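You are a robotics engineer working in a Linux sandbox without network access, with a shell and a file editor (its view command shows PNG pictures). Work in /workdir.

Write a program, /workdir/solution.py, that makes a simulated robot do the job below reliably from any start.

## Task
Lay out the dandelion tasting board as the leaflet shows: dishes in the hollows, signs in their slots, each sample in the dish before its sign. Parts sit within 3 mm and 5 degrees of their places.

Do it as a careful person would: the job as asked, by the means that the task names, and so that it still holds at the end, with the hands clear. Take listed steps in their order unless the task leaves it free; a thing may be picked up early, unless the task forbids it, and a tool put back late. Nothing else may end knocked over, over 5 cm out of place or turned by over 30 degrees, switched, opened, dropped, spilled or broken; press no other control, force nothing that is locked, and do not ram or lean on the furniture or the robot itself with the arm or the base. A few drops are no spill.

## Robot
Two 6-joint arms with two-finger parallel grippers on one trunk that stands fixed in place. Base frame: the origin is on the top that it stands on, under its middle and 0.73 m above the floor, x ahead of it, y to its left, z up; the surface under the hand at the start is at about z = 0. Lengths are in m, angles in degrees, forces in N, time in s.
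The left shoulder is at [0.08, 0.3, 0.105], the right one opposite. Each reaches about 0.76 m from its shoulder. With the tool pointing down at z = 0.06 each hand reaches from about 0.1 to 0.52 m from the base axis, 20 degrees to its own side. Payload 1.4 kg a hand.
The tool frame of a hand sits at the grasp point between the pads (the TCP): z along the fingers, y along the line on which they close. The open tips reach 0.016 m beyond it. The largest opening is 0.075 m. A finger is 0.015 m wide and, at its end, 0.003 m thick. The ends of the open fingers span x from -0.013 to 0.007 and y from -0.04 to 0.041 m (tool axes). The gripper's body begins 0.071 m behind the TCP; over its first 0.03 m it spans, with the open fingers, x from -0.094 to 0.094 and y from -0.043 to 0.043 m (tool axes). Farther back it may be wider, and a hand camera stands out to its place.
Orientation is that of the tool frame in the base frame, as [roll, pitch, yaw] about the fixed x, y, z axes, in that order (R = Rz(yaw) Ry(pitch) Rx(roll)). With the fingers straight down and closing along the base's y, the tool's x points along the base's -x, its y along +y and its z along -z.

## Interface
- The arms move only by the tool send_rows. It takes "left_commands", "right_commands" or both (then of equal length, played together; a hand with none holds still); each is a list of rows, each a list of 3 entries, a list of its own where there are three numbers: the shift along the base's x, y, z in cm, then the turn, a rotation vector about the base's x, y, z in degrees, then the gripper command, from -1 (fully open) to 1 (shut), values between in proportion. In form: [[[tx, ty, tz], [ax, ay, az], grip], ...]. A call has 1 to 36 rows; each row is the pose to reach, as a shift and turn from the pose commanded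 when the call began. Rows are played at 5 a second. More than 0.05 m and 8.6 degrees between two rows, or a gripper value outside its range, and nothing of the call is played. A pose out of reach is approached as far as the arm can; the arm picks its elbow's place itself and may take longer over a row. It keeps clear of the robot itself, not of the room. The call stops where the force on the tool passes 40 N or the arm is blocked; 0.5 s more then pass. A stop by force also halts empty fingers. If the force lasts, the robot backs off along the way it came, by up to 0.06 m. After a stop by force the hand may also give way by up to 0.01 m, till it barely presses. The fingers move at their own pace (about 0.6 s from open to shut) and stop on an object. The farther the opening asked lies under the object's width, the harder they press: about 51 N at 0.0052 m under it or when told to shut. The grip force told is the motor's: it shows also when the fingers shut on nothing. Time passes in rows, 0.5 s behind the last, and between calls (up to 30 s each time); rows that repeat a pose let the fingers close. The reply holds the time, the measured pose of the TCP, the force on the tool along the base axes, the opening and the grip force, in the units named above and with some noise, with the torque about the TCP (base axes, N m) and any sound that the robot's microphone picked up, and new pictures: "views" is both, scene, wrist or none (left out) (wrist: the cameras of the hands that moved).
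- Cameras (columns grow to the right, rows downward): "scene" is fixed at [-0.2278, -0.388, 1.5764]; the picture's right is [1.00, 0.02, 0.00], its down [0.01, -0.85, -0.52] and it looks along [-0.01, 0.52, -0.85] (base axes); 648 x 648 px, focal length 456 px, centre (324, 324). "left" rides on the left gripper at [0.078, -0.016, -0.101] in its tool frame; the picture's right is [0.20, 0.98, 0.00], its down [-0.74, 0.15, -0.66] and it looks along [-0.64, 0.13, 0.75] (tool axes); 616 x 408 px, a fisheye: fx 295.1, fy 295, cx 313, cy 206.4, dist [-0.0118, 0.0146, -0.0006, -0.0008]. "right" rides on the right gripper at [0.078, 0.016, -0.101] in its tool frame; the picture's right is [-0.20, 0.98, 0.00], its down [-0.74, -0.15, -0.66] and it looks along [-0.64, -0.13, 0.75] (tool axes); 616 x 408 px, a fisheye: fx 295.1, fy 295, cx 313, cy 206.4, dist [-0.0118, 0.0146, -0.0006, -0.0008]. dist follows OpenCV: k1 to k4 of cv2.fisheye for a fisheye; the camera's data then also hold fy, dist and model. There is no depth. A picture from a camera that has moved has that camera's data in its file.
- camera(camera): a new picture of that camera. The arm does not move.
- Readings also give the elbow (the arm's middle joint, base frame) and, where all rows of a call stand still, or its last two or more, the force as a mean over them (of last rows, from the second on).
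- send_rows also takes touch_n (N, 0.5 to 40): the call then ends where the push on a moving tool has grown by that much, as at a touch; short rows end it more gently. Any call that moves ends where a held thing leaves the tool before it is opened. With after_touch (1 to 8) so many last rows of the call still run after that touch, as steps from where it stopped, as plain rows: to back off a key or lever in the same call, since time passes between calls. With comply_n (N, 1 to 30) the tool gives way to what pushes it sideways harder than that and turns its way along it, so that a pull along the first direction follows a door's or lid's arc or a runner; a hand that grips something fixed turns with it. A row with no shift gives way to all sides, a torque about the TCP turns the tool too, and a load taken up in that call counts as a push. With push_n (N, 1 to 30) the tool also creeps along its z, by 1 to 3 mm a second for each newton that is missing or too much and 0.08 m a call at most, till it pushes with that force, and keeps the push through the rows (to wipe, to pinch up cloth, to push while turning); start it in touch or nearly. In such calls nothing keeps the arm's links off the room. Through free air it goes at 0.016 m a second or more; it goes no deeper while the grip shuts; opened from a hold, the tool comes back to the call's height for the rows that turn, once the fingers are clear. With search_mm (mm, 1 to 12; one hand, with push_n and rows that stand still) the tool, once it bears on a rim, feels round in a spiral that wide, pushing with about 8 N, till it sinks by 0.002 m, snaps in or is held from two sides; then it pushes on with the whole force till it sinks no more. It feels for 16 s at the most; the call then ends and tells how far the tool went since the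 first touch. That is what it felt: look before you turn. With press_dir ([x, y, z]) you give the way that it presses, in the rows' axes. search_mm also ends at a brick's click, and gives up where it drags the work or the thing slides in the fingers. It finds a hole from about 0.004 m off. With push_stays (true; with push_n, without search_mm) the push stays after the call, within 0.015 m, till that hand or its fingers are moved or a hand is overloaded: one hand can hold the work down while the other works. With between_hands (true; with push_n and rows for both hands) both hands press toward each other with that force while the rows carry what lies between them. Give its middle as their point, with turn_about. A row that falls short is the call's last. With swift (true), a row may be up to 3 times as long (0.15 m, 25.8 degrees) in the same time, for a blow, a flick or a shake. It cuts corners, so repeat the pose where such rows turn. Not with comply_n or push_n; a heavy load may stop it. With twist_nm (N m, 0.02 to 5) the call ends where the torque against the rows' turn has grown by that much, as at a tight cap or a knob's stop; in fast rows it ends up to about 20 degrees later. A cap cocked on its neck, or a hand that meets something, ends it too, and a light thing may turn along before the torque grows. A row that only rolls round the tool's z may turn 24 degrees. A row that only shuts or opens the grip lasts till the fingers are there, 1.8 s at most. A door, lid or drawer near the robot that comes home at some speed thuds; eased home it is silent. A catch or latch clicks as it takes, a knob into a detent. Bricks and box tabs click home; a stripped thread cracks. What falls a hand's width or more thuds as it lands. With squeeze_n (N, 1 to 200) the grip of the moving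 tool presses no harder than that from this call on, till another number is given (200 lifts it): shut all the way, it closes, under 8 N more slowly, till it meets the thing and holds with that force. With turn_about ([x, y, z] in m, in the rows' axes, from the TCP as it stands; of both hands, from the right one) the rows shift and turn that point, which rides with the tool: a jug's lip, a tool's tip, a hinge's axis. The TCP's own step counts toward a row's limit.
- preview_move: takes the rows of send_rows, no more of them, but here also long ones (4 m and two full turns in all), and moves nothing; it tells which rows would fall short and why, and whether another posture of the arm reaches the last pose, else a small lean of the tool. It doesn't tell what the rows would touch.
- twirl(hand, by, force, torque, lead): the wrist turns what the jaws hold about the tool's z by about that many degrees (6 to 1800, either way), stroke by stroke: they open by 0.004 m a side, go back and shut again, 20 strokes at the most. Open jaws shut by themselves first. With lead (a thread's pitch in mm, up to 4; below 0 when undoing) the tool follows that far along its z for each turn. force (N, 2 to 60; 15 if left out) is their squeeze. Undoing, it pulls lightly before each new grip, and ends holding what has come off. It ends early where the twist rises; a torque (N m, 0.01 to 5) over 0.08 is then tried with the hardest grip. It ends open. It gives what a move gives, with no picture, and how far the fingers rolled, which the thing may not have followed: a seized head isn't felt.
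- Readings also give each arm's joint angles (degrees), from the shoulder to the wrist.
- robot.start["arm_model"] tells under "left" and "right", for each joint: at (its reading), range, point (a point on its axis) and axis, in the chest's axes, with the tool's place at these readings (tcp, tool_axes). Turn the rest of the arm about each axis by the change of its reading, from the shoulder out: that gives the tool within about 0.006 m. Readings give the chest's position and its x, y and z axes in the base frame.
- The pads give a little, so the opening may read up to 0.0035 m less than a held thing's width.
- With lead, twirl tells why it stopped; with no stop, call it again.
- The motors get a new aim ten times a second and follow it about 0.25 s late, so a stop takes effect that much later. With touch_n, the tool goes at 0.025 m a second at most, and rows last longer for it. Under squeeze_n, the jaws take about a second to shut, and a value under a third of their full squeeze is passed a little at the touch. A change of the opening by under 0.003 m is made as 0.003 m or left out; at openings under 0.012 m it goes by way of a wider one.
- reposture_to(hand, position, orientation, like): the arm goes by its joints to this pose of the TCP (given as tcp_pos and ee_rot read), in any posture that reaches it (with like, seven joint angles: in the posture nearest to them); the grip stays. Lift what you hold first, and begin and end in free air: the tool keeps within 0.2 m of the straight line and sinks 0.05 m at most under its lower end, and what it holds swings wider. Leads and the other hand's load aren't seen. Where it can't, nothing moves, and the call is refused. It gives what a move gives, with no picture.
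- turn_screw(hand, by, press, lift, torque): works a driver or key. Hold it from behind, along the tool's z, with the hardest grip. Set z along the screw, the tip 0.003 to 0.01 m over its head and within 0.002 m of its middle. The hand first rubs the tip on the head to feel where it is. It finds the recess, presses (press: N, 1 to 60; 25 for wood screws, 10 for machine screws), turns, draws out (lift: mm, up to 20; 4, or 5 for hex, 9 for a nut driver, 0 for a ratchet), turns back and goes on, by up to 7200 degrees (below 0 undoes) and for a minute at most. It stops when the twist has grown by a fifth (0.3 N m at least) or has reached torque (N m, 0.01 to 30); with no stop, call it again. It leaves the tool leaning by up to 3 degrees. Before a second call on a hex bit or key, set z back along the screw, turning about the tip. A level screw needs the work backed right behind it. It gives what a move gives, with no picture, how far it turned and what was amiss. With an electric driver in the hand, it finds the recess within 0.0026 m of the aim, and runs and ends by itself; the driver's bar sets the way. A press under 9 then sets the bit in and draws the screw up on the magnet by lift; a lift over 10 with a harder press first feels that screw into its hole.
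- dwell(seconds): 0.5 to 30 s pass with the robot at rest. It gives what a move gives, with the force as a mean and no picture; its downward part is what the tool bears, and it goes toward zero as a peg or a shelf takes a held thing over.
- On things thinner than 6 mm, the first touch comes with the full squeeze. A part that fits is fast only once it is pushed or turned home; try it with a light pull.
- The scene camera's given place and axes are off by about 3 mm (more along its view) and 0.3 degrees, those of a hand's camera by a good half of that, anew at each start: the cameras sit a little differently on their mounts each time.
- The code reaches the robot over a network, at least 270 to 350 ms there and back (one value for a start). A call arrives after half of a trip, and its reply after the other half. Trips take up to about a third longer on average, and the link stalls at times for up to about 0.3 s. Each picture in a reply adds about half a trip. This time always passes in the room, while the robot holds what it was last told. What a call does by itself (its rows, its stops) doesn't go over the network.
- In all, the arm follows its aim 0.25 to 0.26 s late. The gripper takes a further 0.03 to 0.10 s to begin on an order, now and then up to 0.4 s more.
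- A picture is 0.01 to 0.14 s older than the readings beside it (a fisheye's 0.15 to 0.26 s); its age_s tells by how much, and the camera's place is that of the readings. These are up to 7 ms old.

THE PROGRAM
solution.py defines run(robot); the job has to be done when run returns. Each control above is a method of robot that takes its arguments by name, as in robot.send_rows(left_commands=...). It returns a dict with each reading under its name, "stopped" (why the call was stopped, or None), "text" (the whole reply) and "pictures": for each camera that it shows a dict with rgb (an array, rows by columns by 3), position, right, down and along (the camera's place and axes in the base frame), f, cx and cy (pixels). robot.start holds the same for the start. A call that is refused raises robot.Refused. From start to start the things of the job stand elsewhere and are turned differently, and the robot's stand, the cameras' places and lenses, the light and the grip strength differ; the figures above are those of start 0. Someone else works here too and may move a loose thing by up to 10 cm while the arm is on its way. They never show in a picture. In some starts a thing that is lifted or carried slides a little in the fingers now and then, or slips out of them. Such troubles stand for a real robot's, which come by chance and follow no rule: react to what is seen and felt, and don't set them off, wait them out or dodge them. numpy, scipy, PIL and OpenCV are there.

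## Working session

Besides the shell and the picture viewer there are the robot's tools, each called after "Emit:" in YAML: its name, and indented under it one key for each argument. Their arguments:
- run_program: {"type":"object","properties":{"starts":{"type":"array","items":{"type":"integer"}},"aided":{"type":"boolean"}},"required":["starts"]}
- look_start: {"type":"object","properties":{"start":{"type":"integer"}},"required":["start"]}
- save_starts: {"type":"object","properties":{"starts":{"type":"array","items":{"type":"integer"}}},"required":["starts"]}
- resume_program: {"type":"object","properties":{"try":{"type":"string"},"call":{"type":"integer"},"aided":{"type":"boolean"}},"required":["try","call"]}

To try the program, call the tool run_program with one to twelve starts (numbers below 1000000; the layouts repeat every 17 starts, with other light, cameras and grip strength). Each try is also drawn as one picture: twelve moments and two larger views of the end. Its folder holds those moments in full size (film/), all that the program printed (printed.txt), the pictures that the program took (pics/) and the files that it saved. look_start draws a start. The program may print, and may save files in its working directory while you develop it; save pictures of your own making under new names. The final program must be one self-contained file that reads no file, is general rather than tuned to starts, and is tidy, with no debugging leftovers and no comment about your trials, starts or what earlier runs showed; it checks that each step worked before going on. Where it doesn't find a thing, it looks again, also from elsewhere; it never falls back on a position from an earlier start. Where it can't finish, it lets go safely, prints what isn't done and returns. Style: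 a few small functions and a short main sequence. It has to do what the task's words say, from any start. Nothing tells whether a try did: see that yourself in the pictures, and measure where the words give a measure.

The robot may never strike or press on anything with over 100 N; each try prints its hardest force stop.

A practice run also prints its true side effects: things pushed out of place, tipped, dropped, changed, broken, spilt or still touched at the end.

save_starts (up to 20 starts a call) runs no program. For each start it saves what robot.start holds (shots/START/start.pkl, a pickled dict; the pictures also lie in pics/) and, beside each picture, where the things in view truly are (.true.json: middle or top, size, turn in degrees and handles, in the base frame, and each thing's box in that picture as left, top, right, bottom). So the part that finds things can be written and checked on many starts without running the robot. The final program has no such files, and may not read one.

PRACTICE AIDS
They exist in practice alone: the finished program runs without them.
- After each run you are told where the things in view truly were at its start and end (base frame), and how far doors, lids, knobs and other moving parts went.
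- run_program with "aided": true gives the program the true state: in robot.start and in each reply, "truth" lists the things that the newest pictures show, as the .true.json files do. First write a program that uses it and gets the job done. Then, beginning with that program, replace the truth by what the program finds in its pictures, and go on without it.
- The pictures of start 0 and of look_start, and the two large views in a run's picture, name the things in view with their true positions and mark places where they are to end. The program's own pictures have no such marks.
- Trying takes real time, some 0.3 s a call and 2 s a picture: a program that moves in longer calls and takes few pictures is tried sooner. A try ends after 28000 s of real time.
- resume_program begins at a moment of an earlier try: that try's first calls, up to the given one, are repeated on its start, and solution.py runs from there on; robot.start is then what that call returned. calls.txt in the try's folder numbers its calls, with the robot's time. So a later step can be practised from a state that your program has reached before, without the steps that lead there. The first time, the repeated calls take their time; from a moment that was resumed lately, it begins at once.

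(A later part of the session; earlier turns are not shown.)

```bash
cd /workdir/dev; cat p2.py
```

```text
# ---------------------------------------------------------------- what the things look like

# Colours as (log R/G, log B/G), measured against the grey of the gripper.
COLOURS = {
    'grey': [(0, 0)], 'table': [(0.07, -0.16), (0.03, -0.11), (0.11, -0.21)],
    'wood': [(0.19, -0.16), (0.24, -0.22)], 'brick': [(0.35, -0.15)],
    'root': [(0.18, -0.29), (0.23, -0.37)], 'sprig': [(-0.3, -0.58), (-0.38, -0.8), (-0.5, -1.2)],
    'lettuce': [(-0.05, -0.16), (-0.09, -0.33), (-0.17, -0.55), (-0.23, -0.85)],
    'bloom': [(0.02, -0.75), (0.07, -1.1), (0.13, -1.5)], 'yellow': [(0.2, -1.1), (0.18, -0.85)],
    'red': [(0.72, -0.09), (0.55, -0.07)], 'green': [(-0.41, -0.37)], 'blue': [(-0.32, 0.38)],
}
BOARD_TOP, HOLLOW_FLOOR, SLOT_FLOOR = 0.026, 0.020, 0.010
DISH_FLOOR = HOLLOW_FLOOR + 0.004
HOLLOW_X, SLOT_X = -0.018, 0.0616
ROWS = {'root': -0.12, 'bloom': -0.04, 'sprig': 0.04, 'lettuce': 0.12}


def grid(xs, ys, zs):
    """Every point with these coordinates, which are given in millimetres."""
    return np.array(list(itertools.product(xs, ys, zs))) * MM


def ring(half_x, half_y, z, corner=0.0):
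    """Corners of a level rounded rectangle, given in millimetres, anticlockwise."""
    angles = rad([0, 45, 90] if corner else [0])
    return MM * np.array([(sx * (half_x - corner) + corner * np.cos(a + k * np.pi / 2),
                           sy * (half_y - corner) + corner * np.sin(a + k * np.pi / 2), z)
                          for k, (sx, sy) in enumerate([(1, 1), (-1, 1), (-1, -1), (1, -1)]) for a in angles])


def spindle(sections, squash):
    """Body along x through oval sections (x, y, z, half width), given in millimetres."""
    return MM * np.array([(x, y + r * np.cos(a), z + squash * r * np.sin(a))
                          for x, y, z, r in sections for a in rad(np.arange(0, 360, 30))])


def dots(starts, ends, spacing):
    """Evenly spread points on segments, and the segments' directions there."""
    lengths = norm(ends - starts, axis=1)
    marks = np.arange(spacing / 2, lengths.sum(), spacing)
    index = np.searchsorted(np.cumsum(lengths), marks)
    ways = ((ends - starts) / lengths[:, None])[index]
    return ends[index] - ways * (np.cumsum(lengths)[index] - marks)[:, None], ways


def around(corners, spacing=4 * MM):
    return dots(corners, np.roll(corners, -1, axis=0), spacing)


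class Shape:
    """Convex parts of one colour, lines with the bright side on their left, and a search pattern."""

    def __init__(self, colour, parts, inside=(), outside=(), lines=(), spacing=2 * MM, ragged=2):
        self.colour, self.spacing, self.ragged = colour, spacing, ragged
        self.parts = [ConvexHull(part) for part in parts]
        self.lines = [np.hstack(around(line, step)) for line, step in lines]
        self.inside, self.outside = np.array(inside), np.array(outside)
        self.corners = np.vstack(parts)
        self.low, self.high = self.corners.min(0), self.corners.max(0)
        self.bulk = {'sprig': 10, 'lettuce': 5}.get(colour, 0) * MM  # where along x most of its colour lies

    def crossed(self, eye, points, margin=0.0):
        """For each part: how far toward each point a ray from the eye enters it (inf: never)."""
        entries = []
        for part in self.parts:
            planes = part.equations
            slope = (points - eye) @ planes[:, :3].T
            hit = (margin - planes[:, :3] @ eye - planes[:, 3]) / np.where(slope == 0, 1e-12, slope)
            enter, leave = np.where(slope < 0, hit, 0).max(1), np.where(slope >= 0, hit, np.inf).min(1)
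            entries.append(np.where(enter < leave, enter, np.inf))
        return np.array(entries)

    def showing(self, planes, eye):
        return planes @ np.r_[eye, 1] > 0

    def outline(self, eye):
        """Points of the silhouette seen from the eye, with directions that leave it on their left."""
        found = []
        for number, part in enumerate(self.parts):
            facing = self.showing(part.equations, eye)
            face, corner = np.nonzero(facing[:, None] & ~facing[part.neighbors])
            a, b = (part.points[part.simplices[face, (corner + k) % 3]] for k in (1, 2))
            points, ways = dots(a, b, self.spacing)
            ways *= np.sign(np.sum(np.cross(ways, part.points.mean(0) - points) * (eye - points), 1))[:, None]
            covered = np.isfinite(np.delete(self.crossed(eye, points, -0.3 * MM), number, 0)).any(0)
            found.append(np.c_[points, ways][~covered])
        return np.vstack(found)

    def marks(self, eye):
        """Groups of edge marks as seen from the eye, each with the feature that rises across them."""
        return [(line, 'light') for line in self.lines] + [(self.outline(eye), self.colour)]


class Board(Shape):
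    """Told by its hollows, its slots and the edges of its top; its sides mirror the table."""

    def outline(self, eye):
        marks = super().outline(eye)
        return marks[marks[:, 2] > BOARD_TOP - MM]


class Dish(Shape):
    """Four bright walls, told by their silhouette and by the rim where it hides the floor."""

    def __init__(self):
        walls = [grid((a, b), (-24, 24), (0, 22)) for a, b in ((-52, -48), (48, 52))]
        walls += [grid((-50, 50), (a, b), (0, 22)) for a, b in ((-26, -22), (22, 26))]
        super().__init__(None, walls, around(ring(50.8, 24.8, 22, 6))[0],
                         np.r_[around(ring(57, 31, 22, 9))[0], around(ring(45, 19, 22, 3))[0]],
                         [(ring(49.5, 23.5, 22, 4.5)[::-1], 2 * MM)])
        self.body = Shape(None, [np.r_[ring(52, 26, 0, 7), ring(52, 26, 22, 7)]])

    def marks(self, eye):
        rim = self.lines[0]
        hiding = np.cross(rim[:, 3:], eye - rim[:, :3])[:, 2] > 0
        return [(self.body.outline(eye), 'light')] + [(rim[hiding], 'light')] * int(hiding.any())


class Sample(Shape):
    def __init__(self, colour, bodies, half_width, middle, ragged=2):
        length = np.abs(np.vstack(bodies)[:, 0]).max() / MM
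        inside = around(ring(length - 9, half_width - 7, middle, min(half_width - 8, 9)))[0]
        outside = around(ring(length + 9, half_width + 11, middle, half_width + 5))[0]
        super().__init__(colour, bodies, inside, outside, ragged=ragged)


class Root(Sample):
    """Its cut ends are pale, so the colour of the bark ends at their upper edges."""

    def showing(self, planes, eye):
        return super().showing(planes, eye) & (planes[:, 3] > -0.035)


class Lettuce(Sample):
    """Its pale half is told by brightness and its green half by colour."""

    def marks(self, eye):
        marks = self.outline(eye)
        return [(marks[marks[:, 0] < 0], 'light'), (marks[marks[:, 0] >= 0], self.colour)]


def sign_shape(colour):
    parts = [grid((-3, 3), (-23, 23), (38, 64)), grid((-3, 3), (-7, 7), (0, 45))]
    inside = np.r_[grid([0], range(-18, 19, 6), (41, 61)), grid([0], (-19, 19), [51]), grid([0], [0], [26])]
    outside = np.r_[grid([0], (-30, 30), (41, 51, 61)), grid([0], (-16, 16), [26]), grid([0], (-15, 0, 15), [78])]
    return Shape(colour, parts, inside, outside, spacing=1.2 * MM)


def finger(side, gap, sections):
    return np.array([(x, side * (gap / 2 / MM + y), z) for z, far, near, thick in sections
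                     for x in (far, near) for y in (0, thick)]) * MM


# Sections of a finger in the tool frame: z, far x, near x, thickness.
FINGER = [(16, -7, 6, 2.5), (-11, -27, 7, 6.5), (-53, -42, 6.5, 24.5), (-70, -48, 7, 27)]
# Sections of the long samples: x, y, z, half width.
ROOT = [(-44.9, 1, 11, 10.3), (-26.2, 2.7, 10.8, 9.1), (-12.5, 1.8, 10.6, 9.2), (3.4, -1.1, 9.7, 8.6),
        (20.4, -3.8, 8.5, 8.1), (42.5, -2.8, 9.6, 7.2)]
SPRIG = [(-29.2, -0.5, 8, 1), (-20, -0.7, 7.4, 7.3), (-10.8, -1.1, 8.3, 8.9), (8.8, -1, 9.1, 15.1),
         (20.2, 0.2, 10.1, 14.3), (33, 0.9, 7.5, 13.5), (42.5, 2.5, 10, 6)]
LETTUCE = [(-42.5, -0.3, 9, 7.4), (-27.1, -0.4, 11.4, 13.1), (-4.1, -0.6, 13.1, 16.4), (4.3, -0.6, 13.5, 17.6),
           (23, -0.2, 12.6, 15.4), (32.5, -0.4, 11.8, 12.4), (41.9, 0.3, 9.6, 5.4)]
BLOOM = [(3, 12), (13.2, 21), (18, 13)]  # z, radius
HOLES = [(ring(53, 27.3, 26)[::-1] + (HOLLOW_X, y, 0), 5 * MM) for y in ROWS.values()]
SLOTS = [(ring(3.5, 7.5, 26)[::-1] + (SLOT_X, y, 0), 1.5 * MM) for y in ROWS.values()]

BOARD = Board('wood', [grid((-85, 85), (-170, 170), (0, 26))], around(ring(76, 160, 26), 0.01)[0],
              around(ring(112, 190, 26), 0.01)[0], HOLES + SLOTS, spacing=5 * MM)
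DISH = Dish()
SIGNS = {'root': sign_shape('red'), 'bloom': sign_shape('yellow'),
         'sprig': sign_shape('green'), 'lettuce': sign_shape('blue')}
SAMPLES = {
    'sprig': Sample('sprig', [spindle(SPRIG[:3], 0.6), spindle(SPRIG[2:], 0.6)], 14, 10, 5),
    'lettuce': Lettuce('lettuce', [spindle(LETTUCE, 0.85)], 17, 14),
    'root': Root('root', [spindle(ROOT[k:k + 2], 0.93) for k in range(5)], 11, 10),
    'bloom': Sample('bloom', [np.vstack([ring(r + 0.1, r + 0.1, z, r) for z, r in BLOOM])], 20, 11, 6),
}


class Thing:
    """A shape at a pose. A part of the set also has a kind and a place in the board's frame."""

    def __init__(self, name, shape, pose=None, kind=None, place=None):
        self.name, self.shape, self.pose, self.kind, self.place = name, shape, pose, kind, place
        self.tried = []  # tilts of the grasps that have not worked on it

    def covers(self, pose):
        """Whether a pose lies over or under this thing."""
        return bool(np.all(np.abs(apply(inv(self.pose), pose[:3, 3]))[:2] < self.shape.high[:2]))


# ---------------------------------------------------------------- pictures

def read(image, pixels):
    pixels = pixels.astype(np.float32)
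    return cv2.remap(image, pixels[..., 0], pixels[..., 1], cv2.INTER_LINEAR)


class Picture:
    """The arm's newest wrist picture."""

    def __init__(self, arm):
        self.arm, self.joints, self.view = arm, arm.true_joints(), arm.reply['pictures']['left']
        self.rgb = cv2.GaussianBlur(self.view['rgb'].astype(np.float32), (0, 0), 0.6) + 4
        tint = np.log(self.rgb[..., ::2] / self.rgb[..., 1:2])
        self.tint = tint - np.median(tint[360:400, 220:400], axis=(0, 1))
        self.tint[..., 1] = np.maximum(self.tint[..., 1], -1.5)
        self.light = np.log(self.rgb.mean(2))
        self.free = self.free_of_gripper(arm.opening())

    def camera(self):
        return self.arm.pose_at(self.joints) @ self.arm.mount

    def pixels(self, points):
        """Where points in the camera's frame show."""
        view, off = self.view, np.maximum(np.hypot(points[..., 0], points[..., 1]), 1e-9)
        angle = np.arctan2(off, points[..., 2])
        bent = angle * np.polyval([*view['dist'][::-1], 1], np.minimum(angle, 1.3)**2)
        return points[..., :2] * (bent / off)[..., None] * (view['f'], view['fy']) + (view['cx'], view['cy'])

    def free_of_gripper(self, gap):
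        free = np.zeros(self.rgb.shape[:2], np.uint8)
        cv2.circle(free, (round(self.view['cx']), round(self.view['cy'])), 318, 1, -1)
        free[315:, 100:500] = free[:1] = free[-1:] = free[:, :1] = free[:, -1:] = 0
        for side, k in itertools.product((-1, 1), range(len(FINGER) - 1)):
            spots = self.pixels(apply(inv(self.arm.mount), finger(side, gap, FINGER[k:k + 2])))
            cv2.fillConvexPoly(free, cv2.convexHull(spots.round().astype(np.int32)), 0)
        return cv2.erode(free, np.ones((5, 5), np.uint8)).astype(np.float32)

    @functools.lru_cache(maxsize=40)
    def feature(self, name):
        """Brightness ('light'), thin bright lines (None), or likeness to a colour from 0 to 1."""
        def distance(tints):
            return functools.reduce(np.minimum, (cv2.magnitude(self.tint[..., 0] - u, 0.7 * (self.tint[..., 1] - v))
                                                 for u, v in tints))

        if name == 'light':
            return self.light
        if name is None:
            ridges = cv2.morphologyEx(self.light, cv2.MORPH_TOPHAT, np.ones((11, 11)))
            return np.clip(ridges / 0.3, 0, 1) * (norm(self.tint - COLOURS['table'][1], axis=2) < 0.12)
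        other = distance([tint for key, tints in COLOURS.items() if key != name for tint in tints])
        return np.clip(2 * other / (other + distance(COLOURS[name])) - 0.5, 0, 1)


def search(pictures, shape, height, centre, radius, count=1):
    """The best (score, pose) matches of a shape that stands at this height near the centre."""
    cell = (5 if shape is BOARD else 2) * MM
    probes = np.r_[shape.inside, shape.outside]
    weights = np.r_[np.full(len(shape.inside), 1 / len(shape.inside)),
                    np.full(len(shape.outside), -1 / len(shape.outside))]
    size = int(norm(probes[:, :2], axis=1).max() / cell) + 2
    span = np.arange(-int(radius / cell) - size, int(radius / cell) + size + 1) * cell
    xs, ys = np.meshgrid(centre[0] + span, centre[1] + span)
    layers = {z: top_view(pictures, shape.colour, np.dstack([xs, ys, np.full_like(xs, height + z)]))
              for z in np.unique(probes[:, 2])}
    yaws, scores = np.arange(-90, 90, 6 if shape in (BOARD, DISH) else 12), []
    for yaw in yaws:
        cells = np.round(apply(placed(0, 0, 0, yaw), probes)[:, :2] / cell).astype(int) + size
        score = 0
        for z, layer in layers.items():
            kernel, own = np.zeros((2 * size + 1,) * 2, np.float32), probes[:, 2] == z
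            np.add.at(kernel, (cells[own, 1], cells[own, 0]), weights[own])
            score = score + cv2.filter2D(layer, -1, kernel, borderType=cv2.BORDER_CONSTANT)
        scores.append(score)
    best, which = np.max(scores, 0), np.argmax(scores, 0)
    best[np.hypot(xs - centre[0], ys - centre[1]) > radius] = -1
    found = []
    for _ in range(count):
        at = np.unravel_index(best.argmax(), best.shape)
        found.append((best[at], placed(xs[at], ys[at], height, yaws[which[at]])))
        best[np.hypot(xs - xs[at], ys - ys[at]) < 0.05] = -1
    return found


def top_view(pictures, feature, points):
    """A feature (less one half) at points of the world, blended from all pictures that show them."""
    total, weight = 0, 1e-9
    for picture in pictures:
        local = apply(inv(picture.camera()), points)
        pixels = picture.pixels(local)
        trust = read(picture.free, pixels) / (np.sum(local**2, -1) / 0.04)**3
        total, weight = total + trust * (read(picture.feature(feature), pixels) - 0.5), weight + trust
    return cv2.GaussianBlur((total / weight).astype(np.float32), (0, 0), 0.6)


def find_edges(picture, marks, feature, to_camera, reach):
    """Look for an edge across each mark (point and direction), up to `reach` pixels away.

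    Gives the pixels found, the normals and a weight: 0 for no edge, -1 where the view is blocked.
    """
    at = picture.pixels(apply(to_camera, marks[:, :3]))
    way = picture.pixels(apply(to_camera, marks[:, :3] + 1e-4 * marks[:, 3:])) - at
    normals = way[:, ::-1] * (1, -1) / norm(way, axis=1)[:, None]
    steps = np.arange(-reach - 3, reach + 3.1, 0.5)
    across = at[:, None] + steps[:, None] * normals[:, None]
    profile, free = read(picture.feature(feature), across), read(picture.free, across) > 0.99
    rise = (profile[:, 8:-4] - profile[:, 4:-8]) * (free[:, 8:-4] & free[:, 4:-8])
    rise = gaussian_filter1d(rise, 0.8, axis=0) / (0.25 if feature == 'light' else 0.6)
    peak = np.argmax(rise * np.exp(-0.5 * (steps[6:-6] / (0.8 * reach))**2), axis=1)
    rows = np.arange(len(marks))[:, None]
    strength = rise[rows[:, 0], peak]
    # The edge lies where the colour is halfway between those on its two sides.
    half = 3 if feature == 'light' else 5
    colours = read(picture.rgb, across[rows, peak[:, None] + 6 + np.arange(-half, half + 1)])
    change = colours[:, -1:] - colours[:, :1]
    share = np.sum((colours - colours[:, :1]) * change, 2) / np.maximum(np.sum(change**2, 2), 1)
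    offset = steps[peak + 6] + 0.5 * (half + 0.5 - np.clip(share, 0, 1).sum(1))
    weight = np.where(free[:, len(steps) // 2], np.minimum(strength, 1) * (strength > 0.25), -1)
    return at + offset[:, None] * normals, normals, weight


def measure(picture, shape, pose, others, reach):
    """The marks of a shape that the camera can see, and the edges found near them."""
    camera = picture.camera()
    groups = shape.marks(apply(inv(pose), camera[:3, 3]))
    points = np.vstack([marks[:, :3] for marks, _ in groups])
    pixels, normals, weights = map(np.concatenate, zip(*(
        find_edges(picture, marks, feature, inv(camera) @ pose, reach) for marks, feature in groups)))
    for other in others:
        local = inv(other.pose)
        margin = (-1 if other.shape is BOARD else 2.5 if shape is BOARD else 1) * MM
        entry = other.shape.crossed(apply(local, camera[:3, 3]), apply(local @ pose, points), margin)
        weights[(entry < 1).any(0)] = -1
    seen = weights >= 0
    return points[seen], pixels[seen], normals[seen], weights[seen]


Fit = collections.namedtuple('Fit', 'pose support count information')


def fit(picture, shape, pose, spread, others=(), reaches=(12, 8, 5, 3, 2), pivot=(0, 0, 0)):
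    """Move a shape until its edges lie on those in the picture.

    `spread` says how far off the given pose may be: millimetres along its axes, then degrees
    about them, through the pivot.
    """
    def moved(step):
        return pose @ shift(*pivot) @ to_pose(step) @ inv(shift(*pivot))

    spread = np.r_[MM * np.array(spread[:3]), rad(spread[3:])]
    from_world, step = inv(picture.camera()), np.zeros(6)
    for reach in np.maximum(reaches, shape.ragged):
        points, pixels, normals, weights = measure(picture, shape, moved(step), others, reach)
        if len(points) < 20:
            return Fit(pose, 0.0, 0, np.zeros((6, 6)))
        for _ in range(4):
            misses = [np.sum((picture.pixels(apply(from_world @ moved(step + d), points)) - pixels) * normals, 1)
                      for d in np.r_[np.zeros((1, 6)), 1e-5 * np.eye(6)]]
            miss, slopes = misses[0], (np.array(misses[1:]) - misses[0]) / 1e-5
            weighted = slopes * weights / shape.ragged**2 / (1 + (miss / max(0.8 * reach, 1.5))**2)**2
            information = weighted @ slopes.T
            step -= np.linalg.solve(information + np.diag(spread**-2.0), weighted @ miss + step / spread**2)
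    agree = (weights > 0) & (np.abs(miss) < 0.75 * reach)
    return Fit(moved(step), agree.mean(), agree.sum(), information)
```

```bash
cd /workdir/dev; cat p3.py p4.py
```

```text
# ---------------------------------------------------------------- grasps and ways

# width, squeeze (N) and tips (their height on it): how a part is held; depth: how far it sinks into
# its place; rest: its height before it is moved; period: the turn that leaves it unchanged;
# spares (mm of opening), offsets (mm along it) and tilts: the grasps to choose from, best first.
Kind = collections.namedtuple('Kind', 'width squeeze tips depth rest period spares offsets tilts')
SAMPLE_TILTS = (0, 10, -8, 20, -20, 35, -35)
KINDS = {
    'dish': Kind(0.052, 25, 0.011, 0.006, 0, 180, (20, 10), (0, -15, -30), (0, 10, 20, 30, 37, 44)),
    'sign': Kind(0.046, 45, 0.047, 0.016, 0.006, 360, (8,), (1,), (20, 10, 26, 32, 38, 43, 48)),
    'sprig': Kind(0.030, 4, 0.007, 0.018, 0, 360, (20, 10, 4), (3, 15), SAMPLE_TILTS),
    'lettuce': Kind(0.034, 4, 0.010, 0.018, 0, 360, (20, 10, 3), (2, 14, -14), SAMPLE_TILTS),
    'root': Kind(0.019, 5, 0.006, 0.018, 0, 360, (22, 12), (-3, 12, -16), SAMPLE_TILTS),
    'bloom': Kind(0.037, 4, 0.006, 0.018, 0, 30, (20, 10), (0,), SAMPLE_TILTS),
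}
Grasp = collections.namedtuple('Grasp', 'tool gap tilt cost square')
CLEAR = 0.032  # straight rise that frees the fingers of a part, or a part of its place
TIPS = shift(z=-FINGER[0][0] * MM)
BODY = np.r_[grid(range(-94, 11, 26), range(-43, 44, 14), (-71, -101)),
             grid([94], range(-42, 11, 13), [-87]), grid([108], range(-42, 11, 13), [-104])]
STAND = [grid((-72, 72), (-72, 72), (0, 100)), np.r_[ring(68, 68, 0, 67), ring(68, 68, 135, 67), ring(9, 9, 200)]]
ROBOT = [Thing('mast', Shape(None, [grid((-45, 45), (-45, 45), (0, 600))]), np.eye(4)),
         Thing('shoulder', Shape(None, STAND), shift(*BASE[:2]))]
HOLDER = Shape(None, [grid((-45, 45), (-55, 55), (0, 20))])
LEAFLET = Shape(None, [np.r_[grid((100, 300), (-270, 270), [0]), grid((235, 300), (-270, 270), [266])]])


def grasps_of(part):
    """Numbered tool poses on a part; the steeper and the more central, the cheaper. Square ones suit its place."""
    kind, grasps = part.kind, {}
    flips = (0, 180) if kind.period == 360 else (0,)
    leans = (0,) if kind is KINDS['sign'] else (0, 12, -12)
    for flip, offset, tilt, lean, spare in itertools.product(flips, kind.offsets, kind.tilts, leans, kind.spares):
        tool = placed(0, 0, kind.tips, flip) @ shift(offset * MM) @ pointing(tilt, lean) @ TIPS
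        slant = abs(tilt - kind.tilts[0])
        cost = slant + abs(offset - kind.offsets[0]) / 3 + 3 * abs(lean) + kind.spares[0] - spare
        grasps[len(grasps)] = Grasp(tool, kind.width + spare * MM, tilt, cost + 9 * part.tried.count(tilt),
                                    lean == 0 and slant < 29)
    return grasps


@functools.lru_cache
def gripper_points(*gaps):
    blades = [finger(side, gap, FINGER) for side in (-1, 1) for gap in gaps]
    return np.vstack([BODY] + [dots(b[:-4], b[4:], 6 * MM)[0] for b in blades] + blades)


def clearance(points, obstacles):
    """The least distance of points from the table and from other things; negative inside them."""
    least = points[:, 2].min()
    for thing in obstacles:
        local = apply(inv(thing.pose), points)
        if np.maximum(thing.shape.low - local, local - thing.shape.high).max(1).min() < 0.03:
            for part in thing.shape.parts:
                least = min(least, (local @ part.equations[:, :3].T + part.equations[:, 3]).max(1).min())
    return least


def usable(arm, kind, pose, grasps, obstacles, release=False):
    """For each grasp that the arm can reach without a collision: (cost, the part's frame)."""
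    found = {}
    for key, grasp in grasps.items():
        gaps = [kind.width + 3 * MM] if release else np.linspace(grasp.gap, kind.width, 3)
        for angle in range(0, 360, kind.period):
            frame = pose @ turn(2, rad(angle))
            tool = frame @ grasp.tool
            if arm.reaches(tool, 2) and arm.reaches(shift(z=CLEAR) @ tool, 2):
                room = clearance(apply(tool, gripper_points(*gaps)), obstacles)
                elbow, roll = np.degrees(arm.joints_for(tool)[[2, 5]])
                cost = grasp.cost + 8 * max(4 - room / MM, 0) + 2 * max(45 - elbow, 0) + abs(roll) / 15
                cost += 25 * sum(not arm.reaches(shift(z=CLEAR) @ inward(tool, -more * MM)) for more in (4, 8))
                if room > -1.2 * MM and cost < found.get(key, [np.inf])[0]:
                    found[key] = cost, frame
    return found


def footprint(shape):
    return around(ring(*shape.high[:2] / MM, 16), 0.01)[0]


def free_spots(part, obstacles):
    """Poses on the bare table near the robot, the nearest to the part first."""
    spots = [placed(*BASE[:2], 0, azimuth) @ placed(radius, 0, 0, yaw) for radius in np.arange(0.17, 0.42, 0.03)
             for azimuth in np.arange(-70, 71, 1.7 / radius) for yaw in range(0, 360, 20)]
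    body = footprint(part.shape)
    for spot in sorted(spots, key=lambda spot: norm((spot - part.pose)[:2, 3])):
        if clearance(apply(spot, body), obstacles) > 0.015:
            yield spot


def pairs(starts, ends):
    """(cost, key, frame at the end) of the grasps that suit both ends of a move, the cheapest first."""
    return sorted((starts[key][0] + ends[key][0], key, ends[key][1]) for key in starts if key in ends)


def detours(arm, part, picks, puts, grasps, obstacles):
    """Moves to free spots from which another grasp takes the part to its place, the cheapest first."""
    options, spots = [], 0
    for spot in free_spots(part, obstacles) if picks and puts and part.kind is not KINDS['sign'] else ():
        ups = usable(arm, part.kind, spot, {key: grasps[key] for key in puts}, obstacles)
        downs = ups and usable(arm, part.kind, spot, {key: grasps[key] for key in picks}, obstacles, release=True)
        if downs:
            options += [(cost + pairs(ups, puts)[0][0], key, frame) for cost, key, frame in pairs(picks, downs)]
            spots += 1
        if spots == 25:
            break
    yield from sorted(options, key=lambda option: option[0])


def above(arm, tool, rise):
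    """The tool raised, and drawn toward the robot as far as its reach demands."""
    for back, less in sorted(itertools.product(np.arange(0, 0.1, 0.01), repeat=2), key=lambda p: p[0] + 2.5 * p[1]):
        raised = shift(z=max(rise - less, CLEAR)) @ inward(tool, back)
        if arm.reaches(raised):
            return raised
    return tool


def inward(tool, distance):
    way = BASE[:2] - tool[:2, 3]
    return shift(*(distance * way / norm(way))) @ tool


def descent(arm, tool):
    """The way down to a tool pose, with a little to spare toward the robot."""
    tool = inward(tool, 3 * MM)
    return [above(arm, tool, 0.06)] + [shift(z=z) @ tool for z in np.linspace(CLEAR, -2 * MM, 8)]


def plan(arm, part, start, goal, obstacles):
    """A grasp, the part's frame at the start, and where to take it: to the goal, or to a spot to regrasp it."""
    grasps = grasps_of(part)
    picks = usable(arm, part.kind, start, grasps, obstacles)
    puts = usable(arm, part.kind, goal, {key: g for key, g in grasps.items() if g.square}, obstacles, release=True)
    for _, key, target in itertools.chain(pairs(picks, puts), detours(arm, part, picks, puts, grasps, obstacles)):
        grasp = grasps[key]
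        if key in picks and not arm.allows(descent(arm, picks[key][1] @ grasp.tool), grasp.gap):
            del picks[key]
        if key in picks and arm.allows(descent(arm, target @ grasp.tool), grasp.gap):
            return grasp, picks[key][1], target
    raise Trouble(f'no grasp takes the {part.name} to its place')


def drawn_in(arm, tool):
    """The same turn of the arm and of the wrist, with the hand high up and close to the robot."""
    q = arm.joints_for(tool)
    q[1:5] = arm.joints_for(shift(BASE[0] + 0.25, BASE[1], 0.175) @ pointing(12))[1:5]
    return arm.pose_at(q)


def travel(arm, goal, obstacles, load):
    """Go by the shortest of a few ways on which the hand and its load keep clear of everything."""
    here = arm.pose_at(arm.aim)
    points = np.r_[gripper_points(round(max(arm.gap, arm.opening()), 3)), load]
    first, last = drawn_in(arm, here), drawn_in(arm, goal)

    def badness(way):
        stops = [arm.joints_for(pose) for pose in [here] + way]
        course = [a + share * (b - a) for a, b in zip(stops, stops[1:])
                  for share in np.arange(0, 1, 0.06 / (np.abs(b - a)[:5].max() + 0.3 * abs(b - a)[5] + 0.06))]
        room = np.array([clearance(apply(arm.pose_at(q), points), obstacles) for q in course]) / MM
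        return np.sum(np.maximum(12 - room, 0)**2) + 20 * len(way)

    return arm.swing(*min([[goal], [first, goal], [last, goal], [first, last, goal]], key=badness))


# ---------------------------------------------------------------- finding things

FINGERS = Shape('grey', [finger(side, WIDEST, FINGER[k:k + 2]) for side in (-1, 1) for k in (0, 1)],
                spacing=1.5 * MM)
MIDDLE, EVERYWHERE = (0.3, 0.3), 0.52
PLAY = np.array([1.0, 1.3]) * MM  # of a dish in its hollow

# How far from its middle (mm along and across the dish) a sample's outline puts it: held, and lying.
SEEMS_HELD = {'sprig': (0.7, 0.2), 'lettuce': (0.3, 0.5), 'root': (0.7, 0), 'bloom': (1.1, 0.1)}
SEEMS_LYING = {'sprig': (-0.4, -0.2), 'lettuce': (-0.7, -0.3), 'root': (0.3, 0.1), 'bloom': (-0.8, -0.1)}


def overviews(arm, twist, tilt=6):
    """Tool poses that show the whole table, at a height at which nothing is in the way."""
    azimuths = np.arange(68, -80, -28) + twist
    near = [placed(*BASE[:2], 0, a) @ shift(0.16, 0, 0.13) @ pointing() for a in azimuths]
    far = [placed(*BASE[:2], 0, a) @ shift(0.3 + 0.005 * tilt, 0, 0.16) @ pointing(tilt) for a in azimuths[::-1]]
    return [view if arm.reaches(view) else above(arm, shift(z=-0.04) @ view, 0.04) for view in near + far]


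def mount_error(arm, pictures):
    """How far the camera sits off its given place, told by where the open fingers show."""
    shifts = []
    for picture in map(copy.copy, pictures):
        picture.free = np.float32(np.indices(picture.free.shape)[0] < 262)
        tool = arm.pose_at(picture.joints)
        shifts.append(to_step(inv(tool) @ fit(picture, FINGERS, tool, (3, 3, 3, 0.05, 0.05, 0.05)).pose)[:3])
    return -np.median(shifts, axis=0)


def adjust(arm, sightings, board, mount):
    """Choose the arm's errors and the board's pose so that all sightings of the board agree."""
    spread = np.r_[rad([0.3, 0.8, 0.8, 3, 2.5, 2.5]), 0.002, 0.002, 0.005, rad([0.2, 0.7, 0.1]),
                   [0.4 * MM] * 3, rad([0.15] * 3), 0.05, 0.05, 0.2]
    usual = np.r_[np.zeros(12), mount, np.zeros(6)]
    jitter = np.diag(np.r_[[0.5 * MM] * 3, rad([0.12] * 3)]**2)
    terms = [(picture, inv(inv(picture.camera()) @ seen.pose),
              np.linalg.cholesky(inv(inv(seen.information / 2) + jitter)).T) for picture, seen in sightings]

    def board_for(scaled):
        values = usual + spread * scaled
        arm.set_errors(values[:18])
        return board @ shift(*values[18:20]) @ turn(2, values[20])

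    def misses(scaled):
        pose = board_for(scaled)
        return np.r_[scaled, np.ravel([weight @ to_step(seen @ inv(picture.camera()) @ pose)
                                       for picture, seen, weight in terms])]

    return board_for(least_squares(misses, np.zeros(21), loss='soft_l1', max_nfev=30).x)


def calibrate(arm, pictures):
    """Find the board and learn from it how the arm's readings err. Gives the board's pose."""
    def sightings(guesses, spread, reaches):
        fits = [(picture, fit(picture, BOARD, pose, spread, (), reaches)) for picture, pose in guesses]
        return [(picture, seen) for picture, seen in fits if seen.support > 0.8 and seen.count > 200]

    mount = mount_error(arm, pictures[:5])
    rough = search(pictures, BOARD, 0, MIDDLE, EVERYWHERE)[0][1]
    guesses = [(picture, search([picture], BOARD, 0, rough[:2, 3], 0.05)[0][1]) for picture in pictures]
    seen = sightings(guesses, (15, 15, 10, 4, 4, 5), (18, 14, 10, 8, 5, 3, 2))
    if len(seen) < 2:
        raise Trouble('the board is not to be seen')
    board = adjust(arm, seen, rough, mount)
    for y, z, yaw, tilt in ((-0.05, 0.13, 80, 8), (0, 0.12, 40, 0), (0, 0.14, 0, 25), (0, 0.12, -40, 0),
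                            (0.05, 0.13, -80, 8)):
        view = board @ placed(-0.07, y, z, yaw) @ pointing(tilt)
        if arm.reaches(view):
            pictures = pictures + [arm.swing(view)]
    return adjust(arm, sightings([(p, board) for p in pictures], (8, 8, 6, 2, 2, 3), (12, 8, 5, 3, 2)), board, mount)


def nearest(pictures, pose):
    """The two pictures that show a place from closest by."""
    def distance(picture):
        local = apply(inv(picture.camera()) @ pose, grid((-25, 25), (-25, 25), [25]))
        return norm(local[0]) / (read(picture.free, picture.pixels(local)[None]).mean() + 0.01)
    return sorted(pictures, key=distance)[:2]


def view_of(arm, pose):
    """A tool pose from which a place shows just beyond the fingertips."""
    offset = pose[:2, 3] - BASE[:2]
    facing = placed(*BASE[:2], 0, np.degrees(np.arctan2(offset[1], offset[0])))
    views = [facing @ shift(np.clip(norm(offset) - 0.02, 0.13, 0.44), 0, 0.115) @ pointing(tilt)
             for tilt in range(0, 40, 4)]
    return next(filter(arm.reaches, views), views[-1])


class Bench:
    """The board, its parts in the leaflet's order, and the arm that looks after them."""

    def __init__(self, arm):
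        self.arm = arm
        self.load = self.held = None  # the part in the hand and its pose there
        self.source = self.taken_at = None  # the poses of that part and of the tool when it was gripped
        self.board_lost = False
        self.board, self.holder = Thing('board', BOARD), Thing('holder', HOLDER)
        self.dishes = [Thing(f'dish for the {name}', DISH, None, KINDS['dish'], shift(HOLLOW_X, y, HOLLOW_FLOOR))
                       for name, y in ROWS.items()]
        self.signs = [Thing(f'{name} sign', SIGNS[name], None, KINDS['sign'], shift(SLOT_X, y, SLOT_FLOOR))
                      for name, y in ROWS.items()]
        self.samples = [Thing(name, shape, None, KINDS[name], shift(HOLLOW_X, ROWS[name], DISH_FLOOR))
                        for name, shape in SAMPLES.items()]
        self.parts = self.dishes + self.signs + self.samples

    def others(self, thing):
        return [t for t in self.parts + [self.board, self.holder] if t is not thing and t.pose is not None]

    def obstacles(self, part):
        """What the fingers must not touch; the board counts only up to the floor of its hollows."""
        sunk = Thing('board', BOARD, shift(z=HOLLOW_FLOOR - BOARD_TOP) @ self.board.pose)
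        return [t for t in self.others(part) if t is not self.board] + [sunk] + ROBOT

    def dish_under(self, part, pose):
        dishes = [dish for dish in self.dishes if dish.pose is not None and dish.covers(pose)]
        return dishes[0] if dishes and part in self.samples else None

    def go(self, goal):
        """Travel to a tool pose and take a picture there."""
        leaflet = Thing('leaflet', LEAFLET, self.board.pose)
        load = apply(self.held, self.load.shape.corners) if self.load else np.zeros((0, 3))
        return travel(self.arm, goal, self.others(self.load) + [leaflet] + ROBOT, load)

    def follow(self, base, pose):
        """Give the board or the holder a new pose; what stands on it goes along."""
        for part in self.parts:
            if part is not self.load and part.pose is not None and base.covers(part.pose):
                part.pose = pose @ inv(base.pose) @ part.pose
        base.pose = pose

    def survey(self, twist):
        """Calibrate the arm and find the board, the parts and the holder that the signs stand in."""
        pictures = [self.arm.swing(view) for view in overviews(self.arm, twist)]
        self.board.pose = calibrate(self.arm, pictures)
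        for part in self.parts:
            part.pose = next(iter(self.candidates(part, pictures, MIDDLE, EVERYWHERE)), None)
        for sign in self.signs:
            if sign.pose is None:
                self.find(sign)
        poses = np.array([sign.pose for sign in self.signs])
        self.holder.pose = level(poses.mean(0))
        self.signs.sort(key=lambda sign: apply(inv(self.holder.pose), sign.pose[:3, 3])[0])
        return True

    def sweep(self, twist):
        """Look over the whole table again, also for a board that has been moved."""
        self.arm.gap = WIDEST
        pictures = [self.go(view) for view in overviews(self.arm, twist, 16)]
        rough = search(pictures, BOARD, 0, self.board.pose[:2, 3], 0.13)[0][1]
        seen = max((fit(picture, BOARD, rough, (15, 15, 1, 0.3, 0.3, 5), (), (18, 12, 8, 5, 3, 2))
                    for picture in pictures), key=lambda seen: seen.count)
        if seen.support > 0.5:
            self.follow(self.board, level(seen.pose))
            self.board_lost = False
        return pictures

    def sight_place(self, part, picture):
        """A part's place as it appears from here, which takes up what the calibration misses.

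        That of a sample is told by its dish, and lies halfway between the middles of dish and hollow.
        """
        def sight(thing, reaches):
            return fit(picture, thing.shape, thing.pose, (4, 4, 1, 0.3, 0.3, 1), self.others(thing), reaches)

        seen = sight(self.board, (12, 8, 5, 3, 2))
        if seen.support > 0.55:
            self.follow(self.board, level(seen.pose))
        dish = self.dish_under(part, self.board.pose @ part.place)
        seen = sight(dish, (6, 4, 3, 2)) if dish else seen
        if seen.support <= (0.8 if dish else 0.55):
            self.board_lost = True
            raise Trouble(f'the place of the {part.name} is no longer where it was')
        if not dish:
            return seen.pose @ part.place
        hollow = seen.pose @ inv(dish.pose) @ self.board.pose @ part.place
        return between(hollow, seen.pose @ shift(z=DISH_FLOOR - HOLLOW_FLOOR), 0.5)

    def candidates(self, part, pictures, centre, radius):
        """Poses that the part may have, the likeliest first."""
        found = []
        for height, on_board in ((part.kind.rest, False), (part.place[2, 3], True)):
            if not on_board or norm(self.board.pose[:2, 3] - centre) < radius + 0.19:
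                found += [(score, pose) for score, pose in search(pictures, part.shape, height, centre, radius, 6)
                          if score > (0.17 if part.shape is DISH else 0.45) and self.board.covers(pose) == on_board]
        twins = [t.pose for t in self.others(part) if t.shape is part.shape]
        rated = []
        for score, pose in found:
            if all(norm((pose - twin)[:2, 3]) > 0.035 for twin in twins):
                best = max((self.match(part, picture, pose) for picture in nearest(pictures, pose)),
                           key=lambda seen: seen.support)
                rated.append((score + best.support, best))
        return [seen.pose for _, seen in sorted(rated, key=lambda r: -r[0]) if seen.support > 0.6]

    def match(self, part, picture, pose):
        """Fit a part near a rough pose; a long sample is tried both ways round and is greener at its tip."""
        def rating(seen):
            ends = apply(inv(picture.camera()) @ seen.pose, grid((-35, -32, 32, 35), [0], [11]))
            blue = read(picture.tint, picture.pixels(ends)[None])[0, :, 1]
            return seen.support + 0.5 * (blue[:2].mean() - blue[2:].mean())

        ways = (0, 180) if part in self.samples and part.kind.period == 360 else (0,)
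        starts = [pose @ turn(2, rad(way)) @ shift(-part.shape.bulk) for way in ways]
        return max((self.refit(part, picture, start, 10, (16, 12, 8, 5, 3, 2)) for start in starts), key=rating)

    def refit(self, part, picture, pose, yaw=10, reaches=(12, 8, 5, 3, 2)):
        """Fit a resting part; the outline of a sample tells too little about its height."""
        spread = (8, 8, 0.5, 0.5, 0.5, yaw) if part in self.samples else (8, 8, 2, 1.5, 1.5, yaw)
        return fit(picture, part.shape, pose, spread, self.others(part), reaches)

    def spot(self, part, picture, guess):
        """The part's pose if this picture shows it near the guess."""
        seen = self.refit(part, picture, guess)
        if seen.support > 0.8:
            return seen.pose
        return next(iter(self.candidates(part, [picture], guess[:2, 3], 0.07)), None)

    def find(self, part):
        """Look for a part where it was last seen, else all over the table. Gives the picture."""
        if self.board_lost:
            self.sweep(0)
        before = part.pose
        guesses = [] if before is None else [before]
        for twist in (0, 12, None):
            for guess in guesses[:3]:
                self.arm.gap = WIDEST
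                picture = self.go(view_of(self.arm, guess))
                pose = self.spot(part, picture, guess)
                if pose is not None:
                    if self.in_holder(part, before) and abs(pose[2, 3] - before[2, 3]) < 5 * MM:
                        self.follow(self.holder, level(pose @ inv(before) @ self.holder.pose))
                    part.pose = pose
                    return picture
            part.pose = None
            if twist is not None:
                guesses = self.candidates(part, self.sweep(twist), MIDDLE, EVERYWHERE)
        raise Trouble(f'the {part.name} is not to be seen')

    def in_holder(self, part, pose):
        known = pose is not None and self.holder.pose is not None
        return part in self.signs and known and pose[2, 2] > 0.95 and self.holder.covers(pose)

    def in_place(self, part, tolerance):
        """Find a part and tell whether it is in its place."""
        picture = self.find(part)
        pose = part.pose
        if apart(pose, self.board.pose @ part.place)[0] > 0.012:
            return False
        place = self.sight_place(part, picture)
        part.pose = pose
        local = min((inv(place) @ pose @ turn(2, rad(angle)) for angle in range(0, 360, part.kind.period)),
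                    key=lambda local: abs(heading(local)))
        if part in self.samples:
            off = norm(local[:2, 3] / MM - SEEMS_LYING[part.name])
            return off < tolerance and (abs(heading(local)) < 1.7 * tolerance or part.name == 'bloom')
        corners = part.shape.corners
        moved = (apply(local, corners) - corners) / MM
        if norm(moved.mean(0)[:2]) > 5 or abs(heading(local)) > 5 or moved[:, 2].max() > 4:
            return False
        seat = np.clip(local[:2, 3], -PLAY, PLAY) if part in self.dishes else (0, 0)
        part.pose = self.board.pose @ part.place @ shift(*seat)
        return True
```

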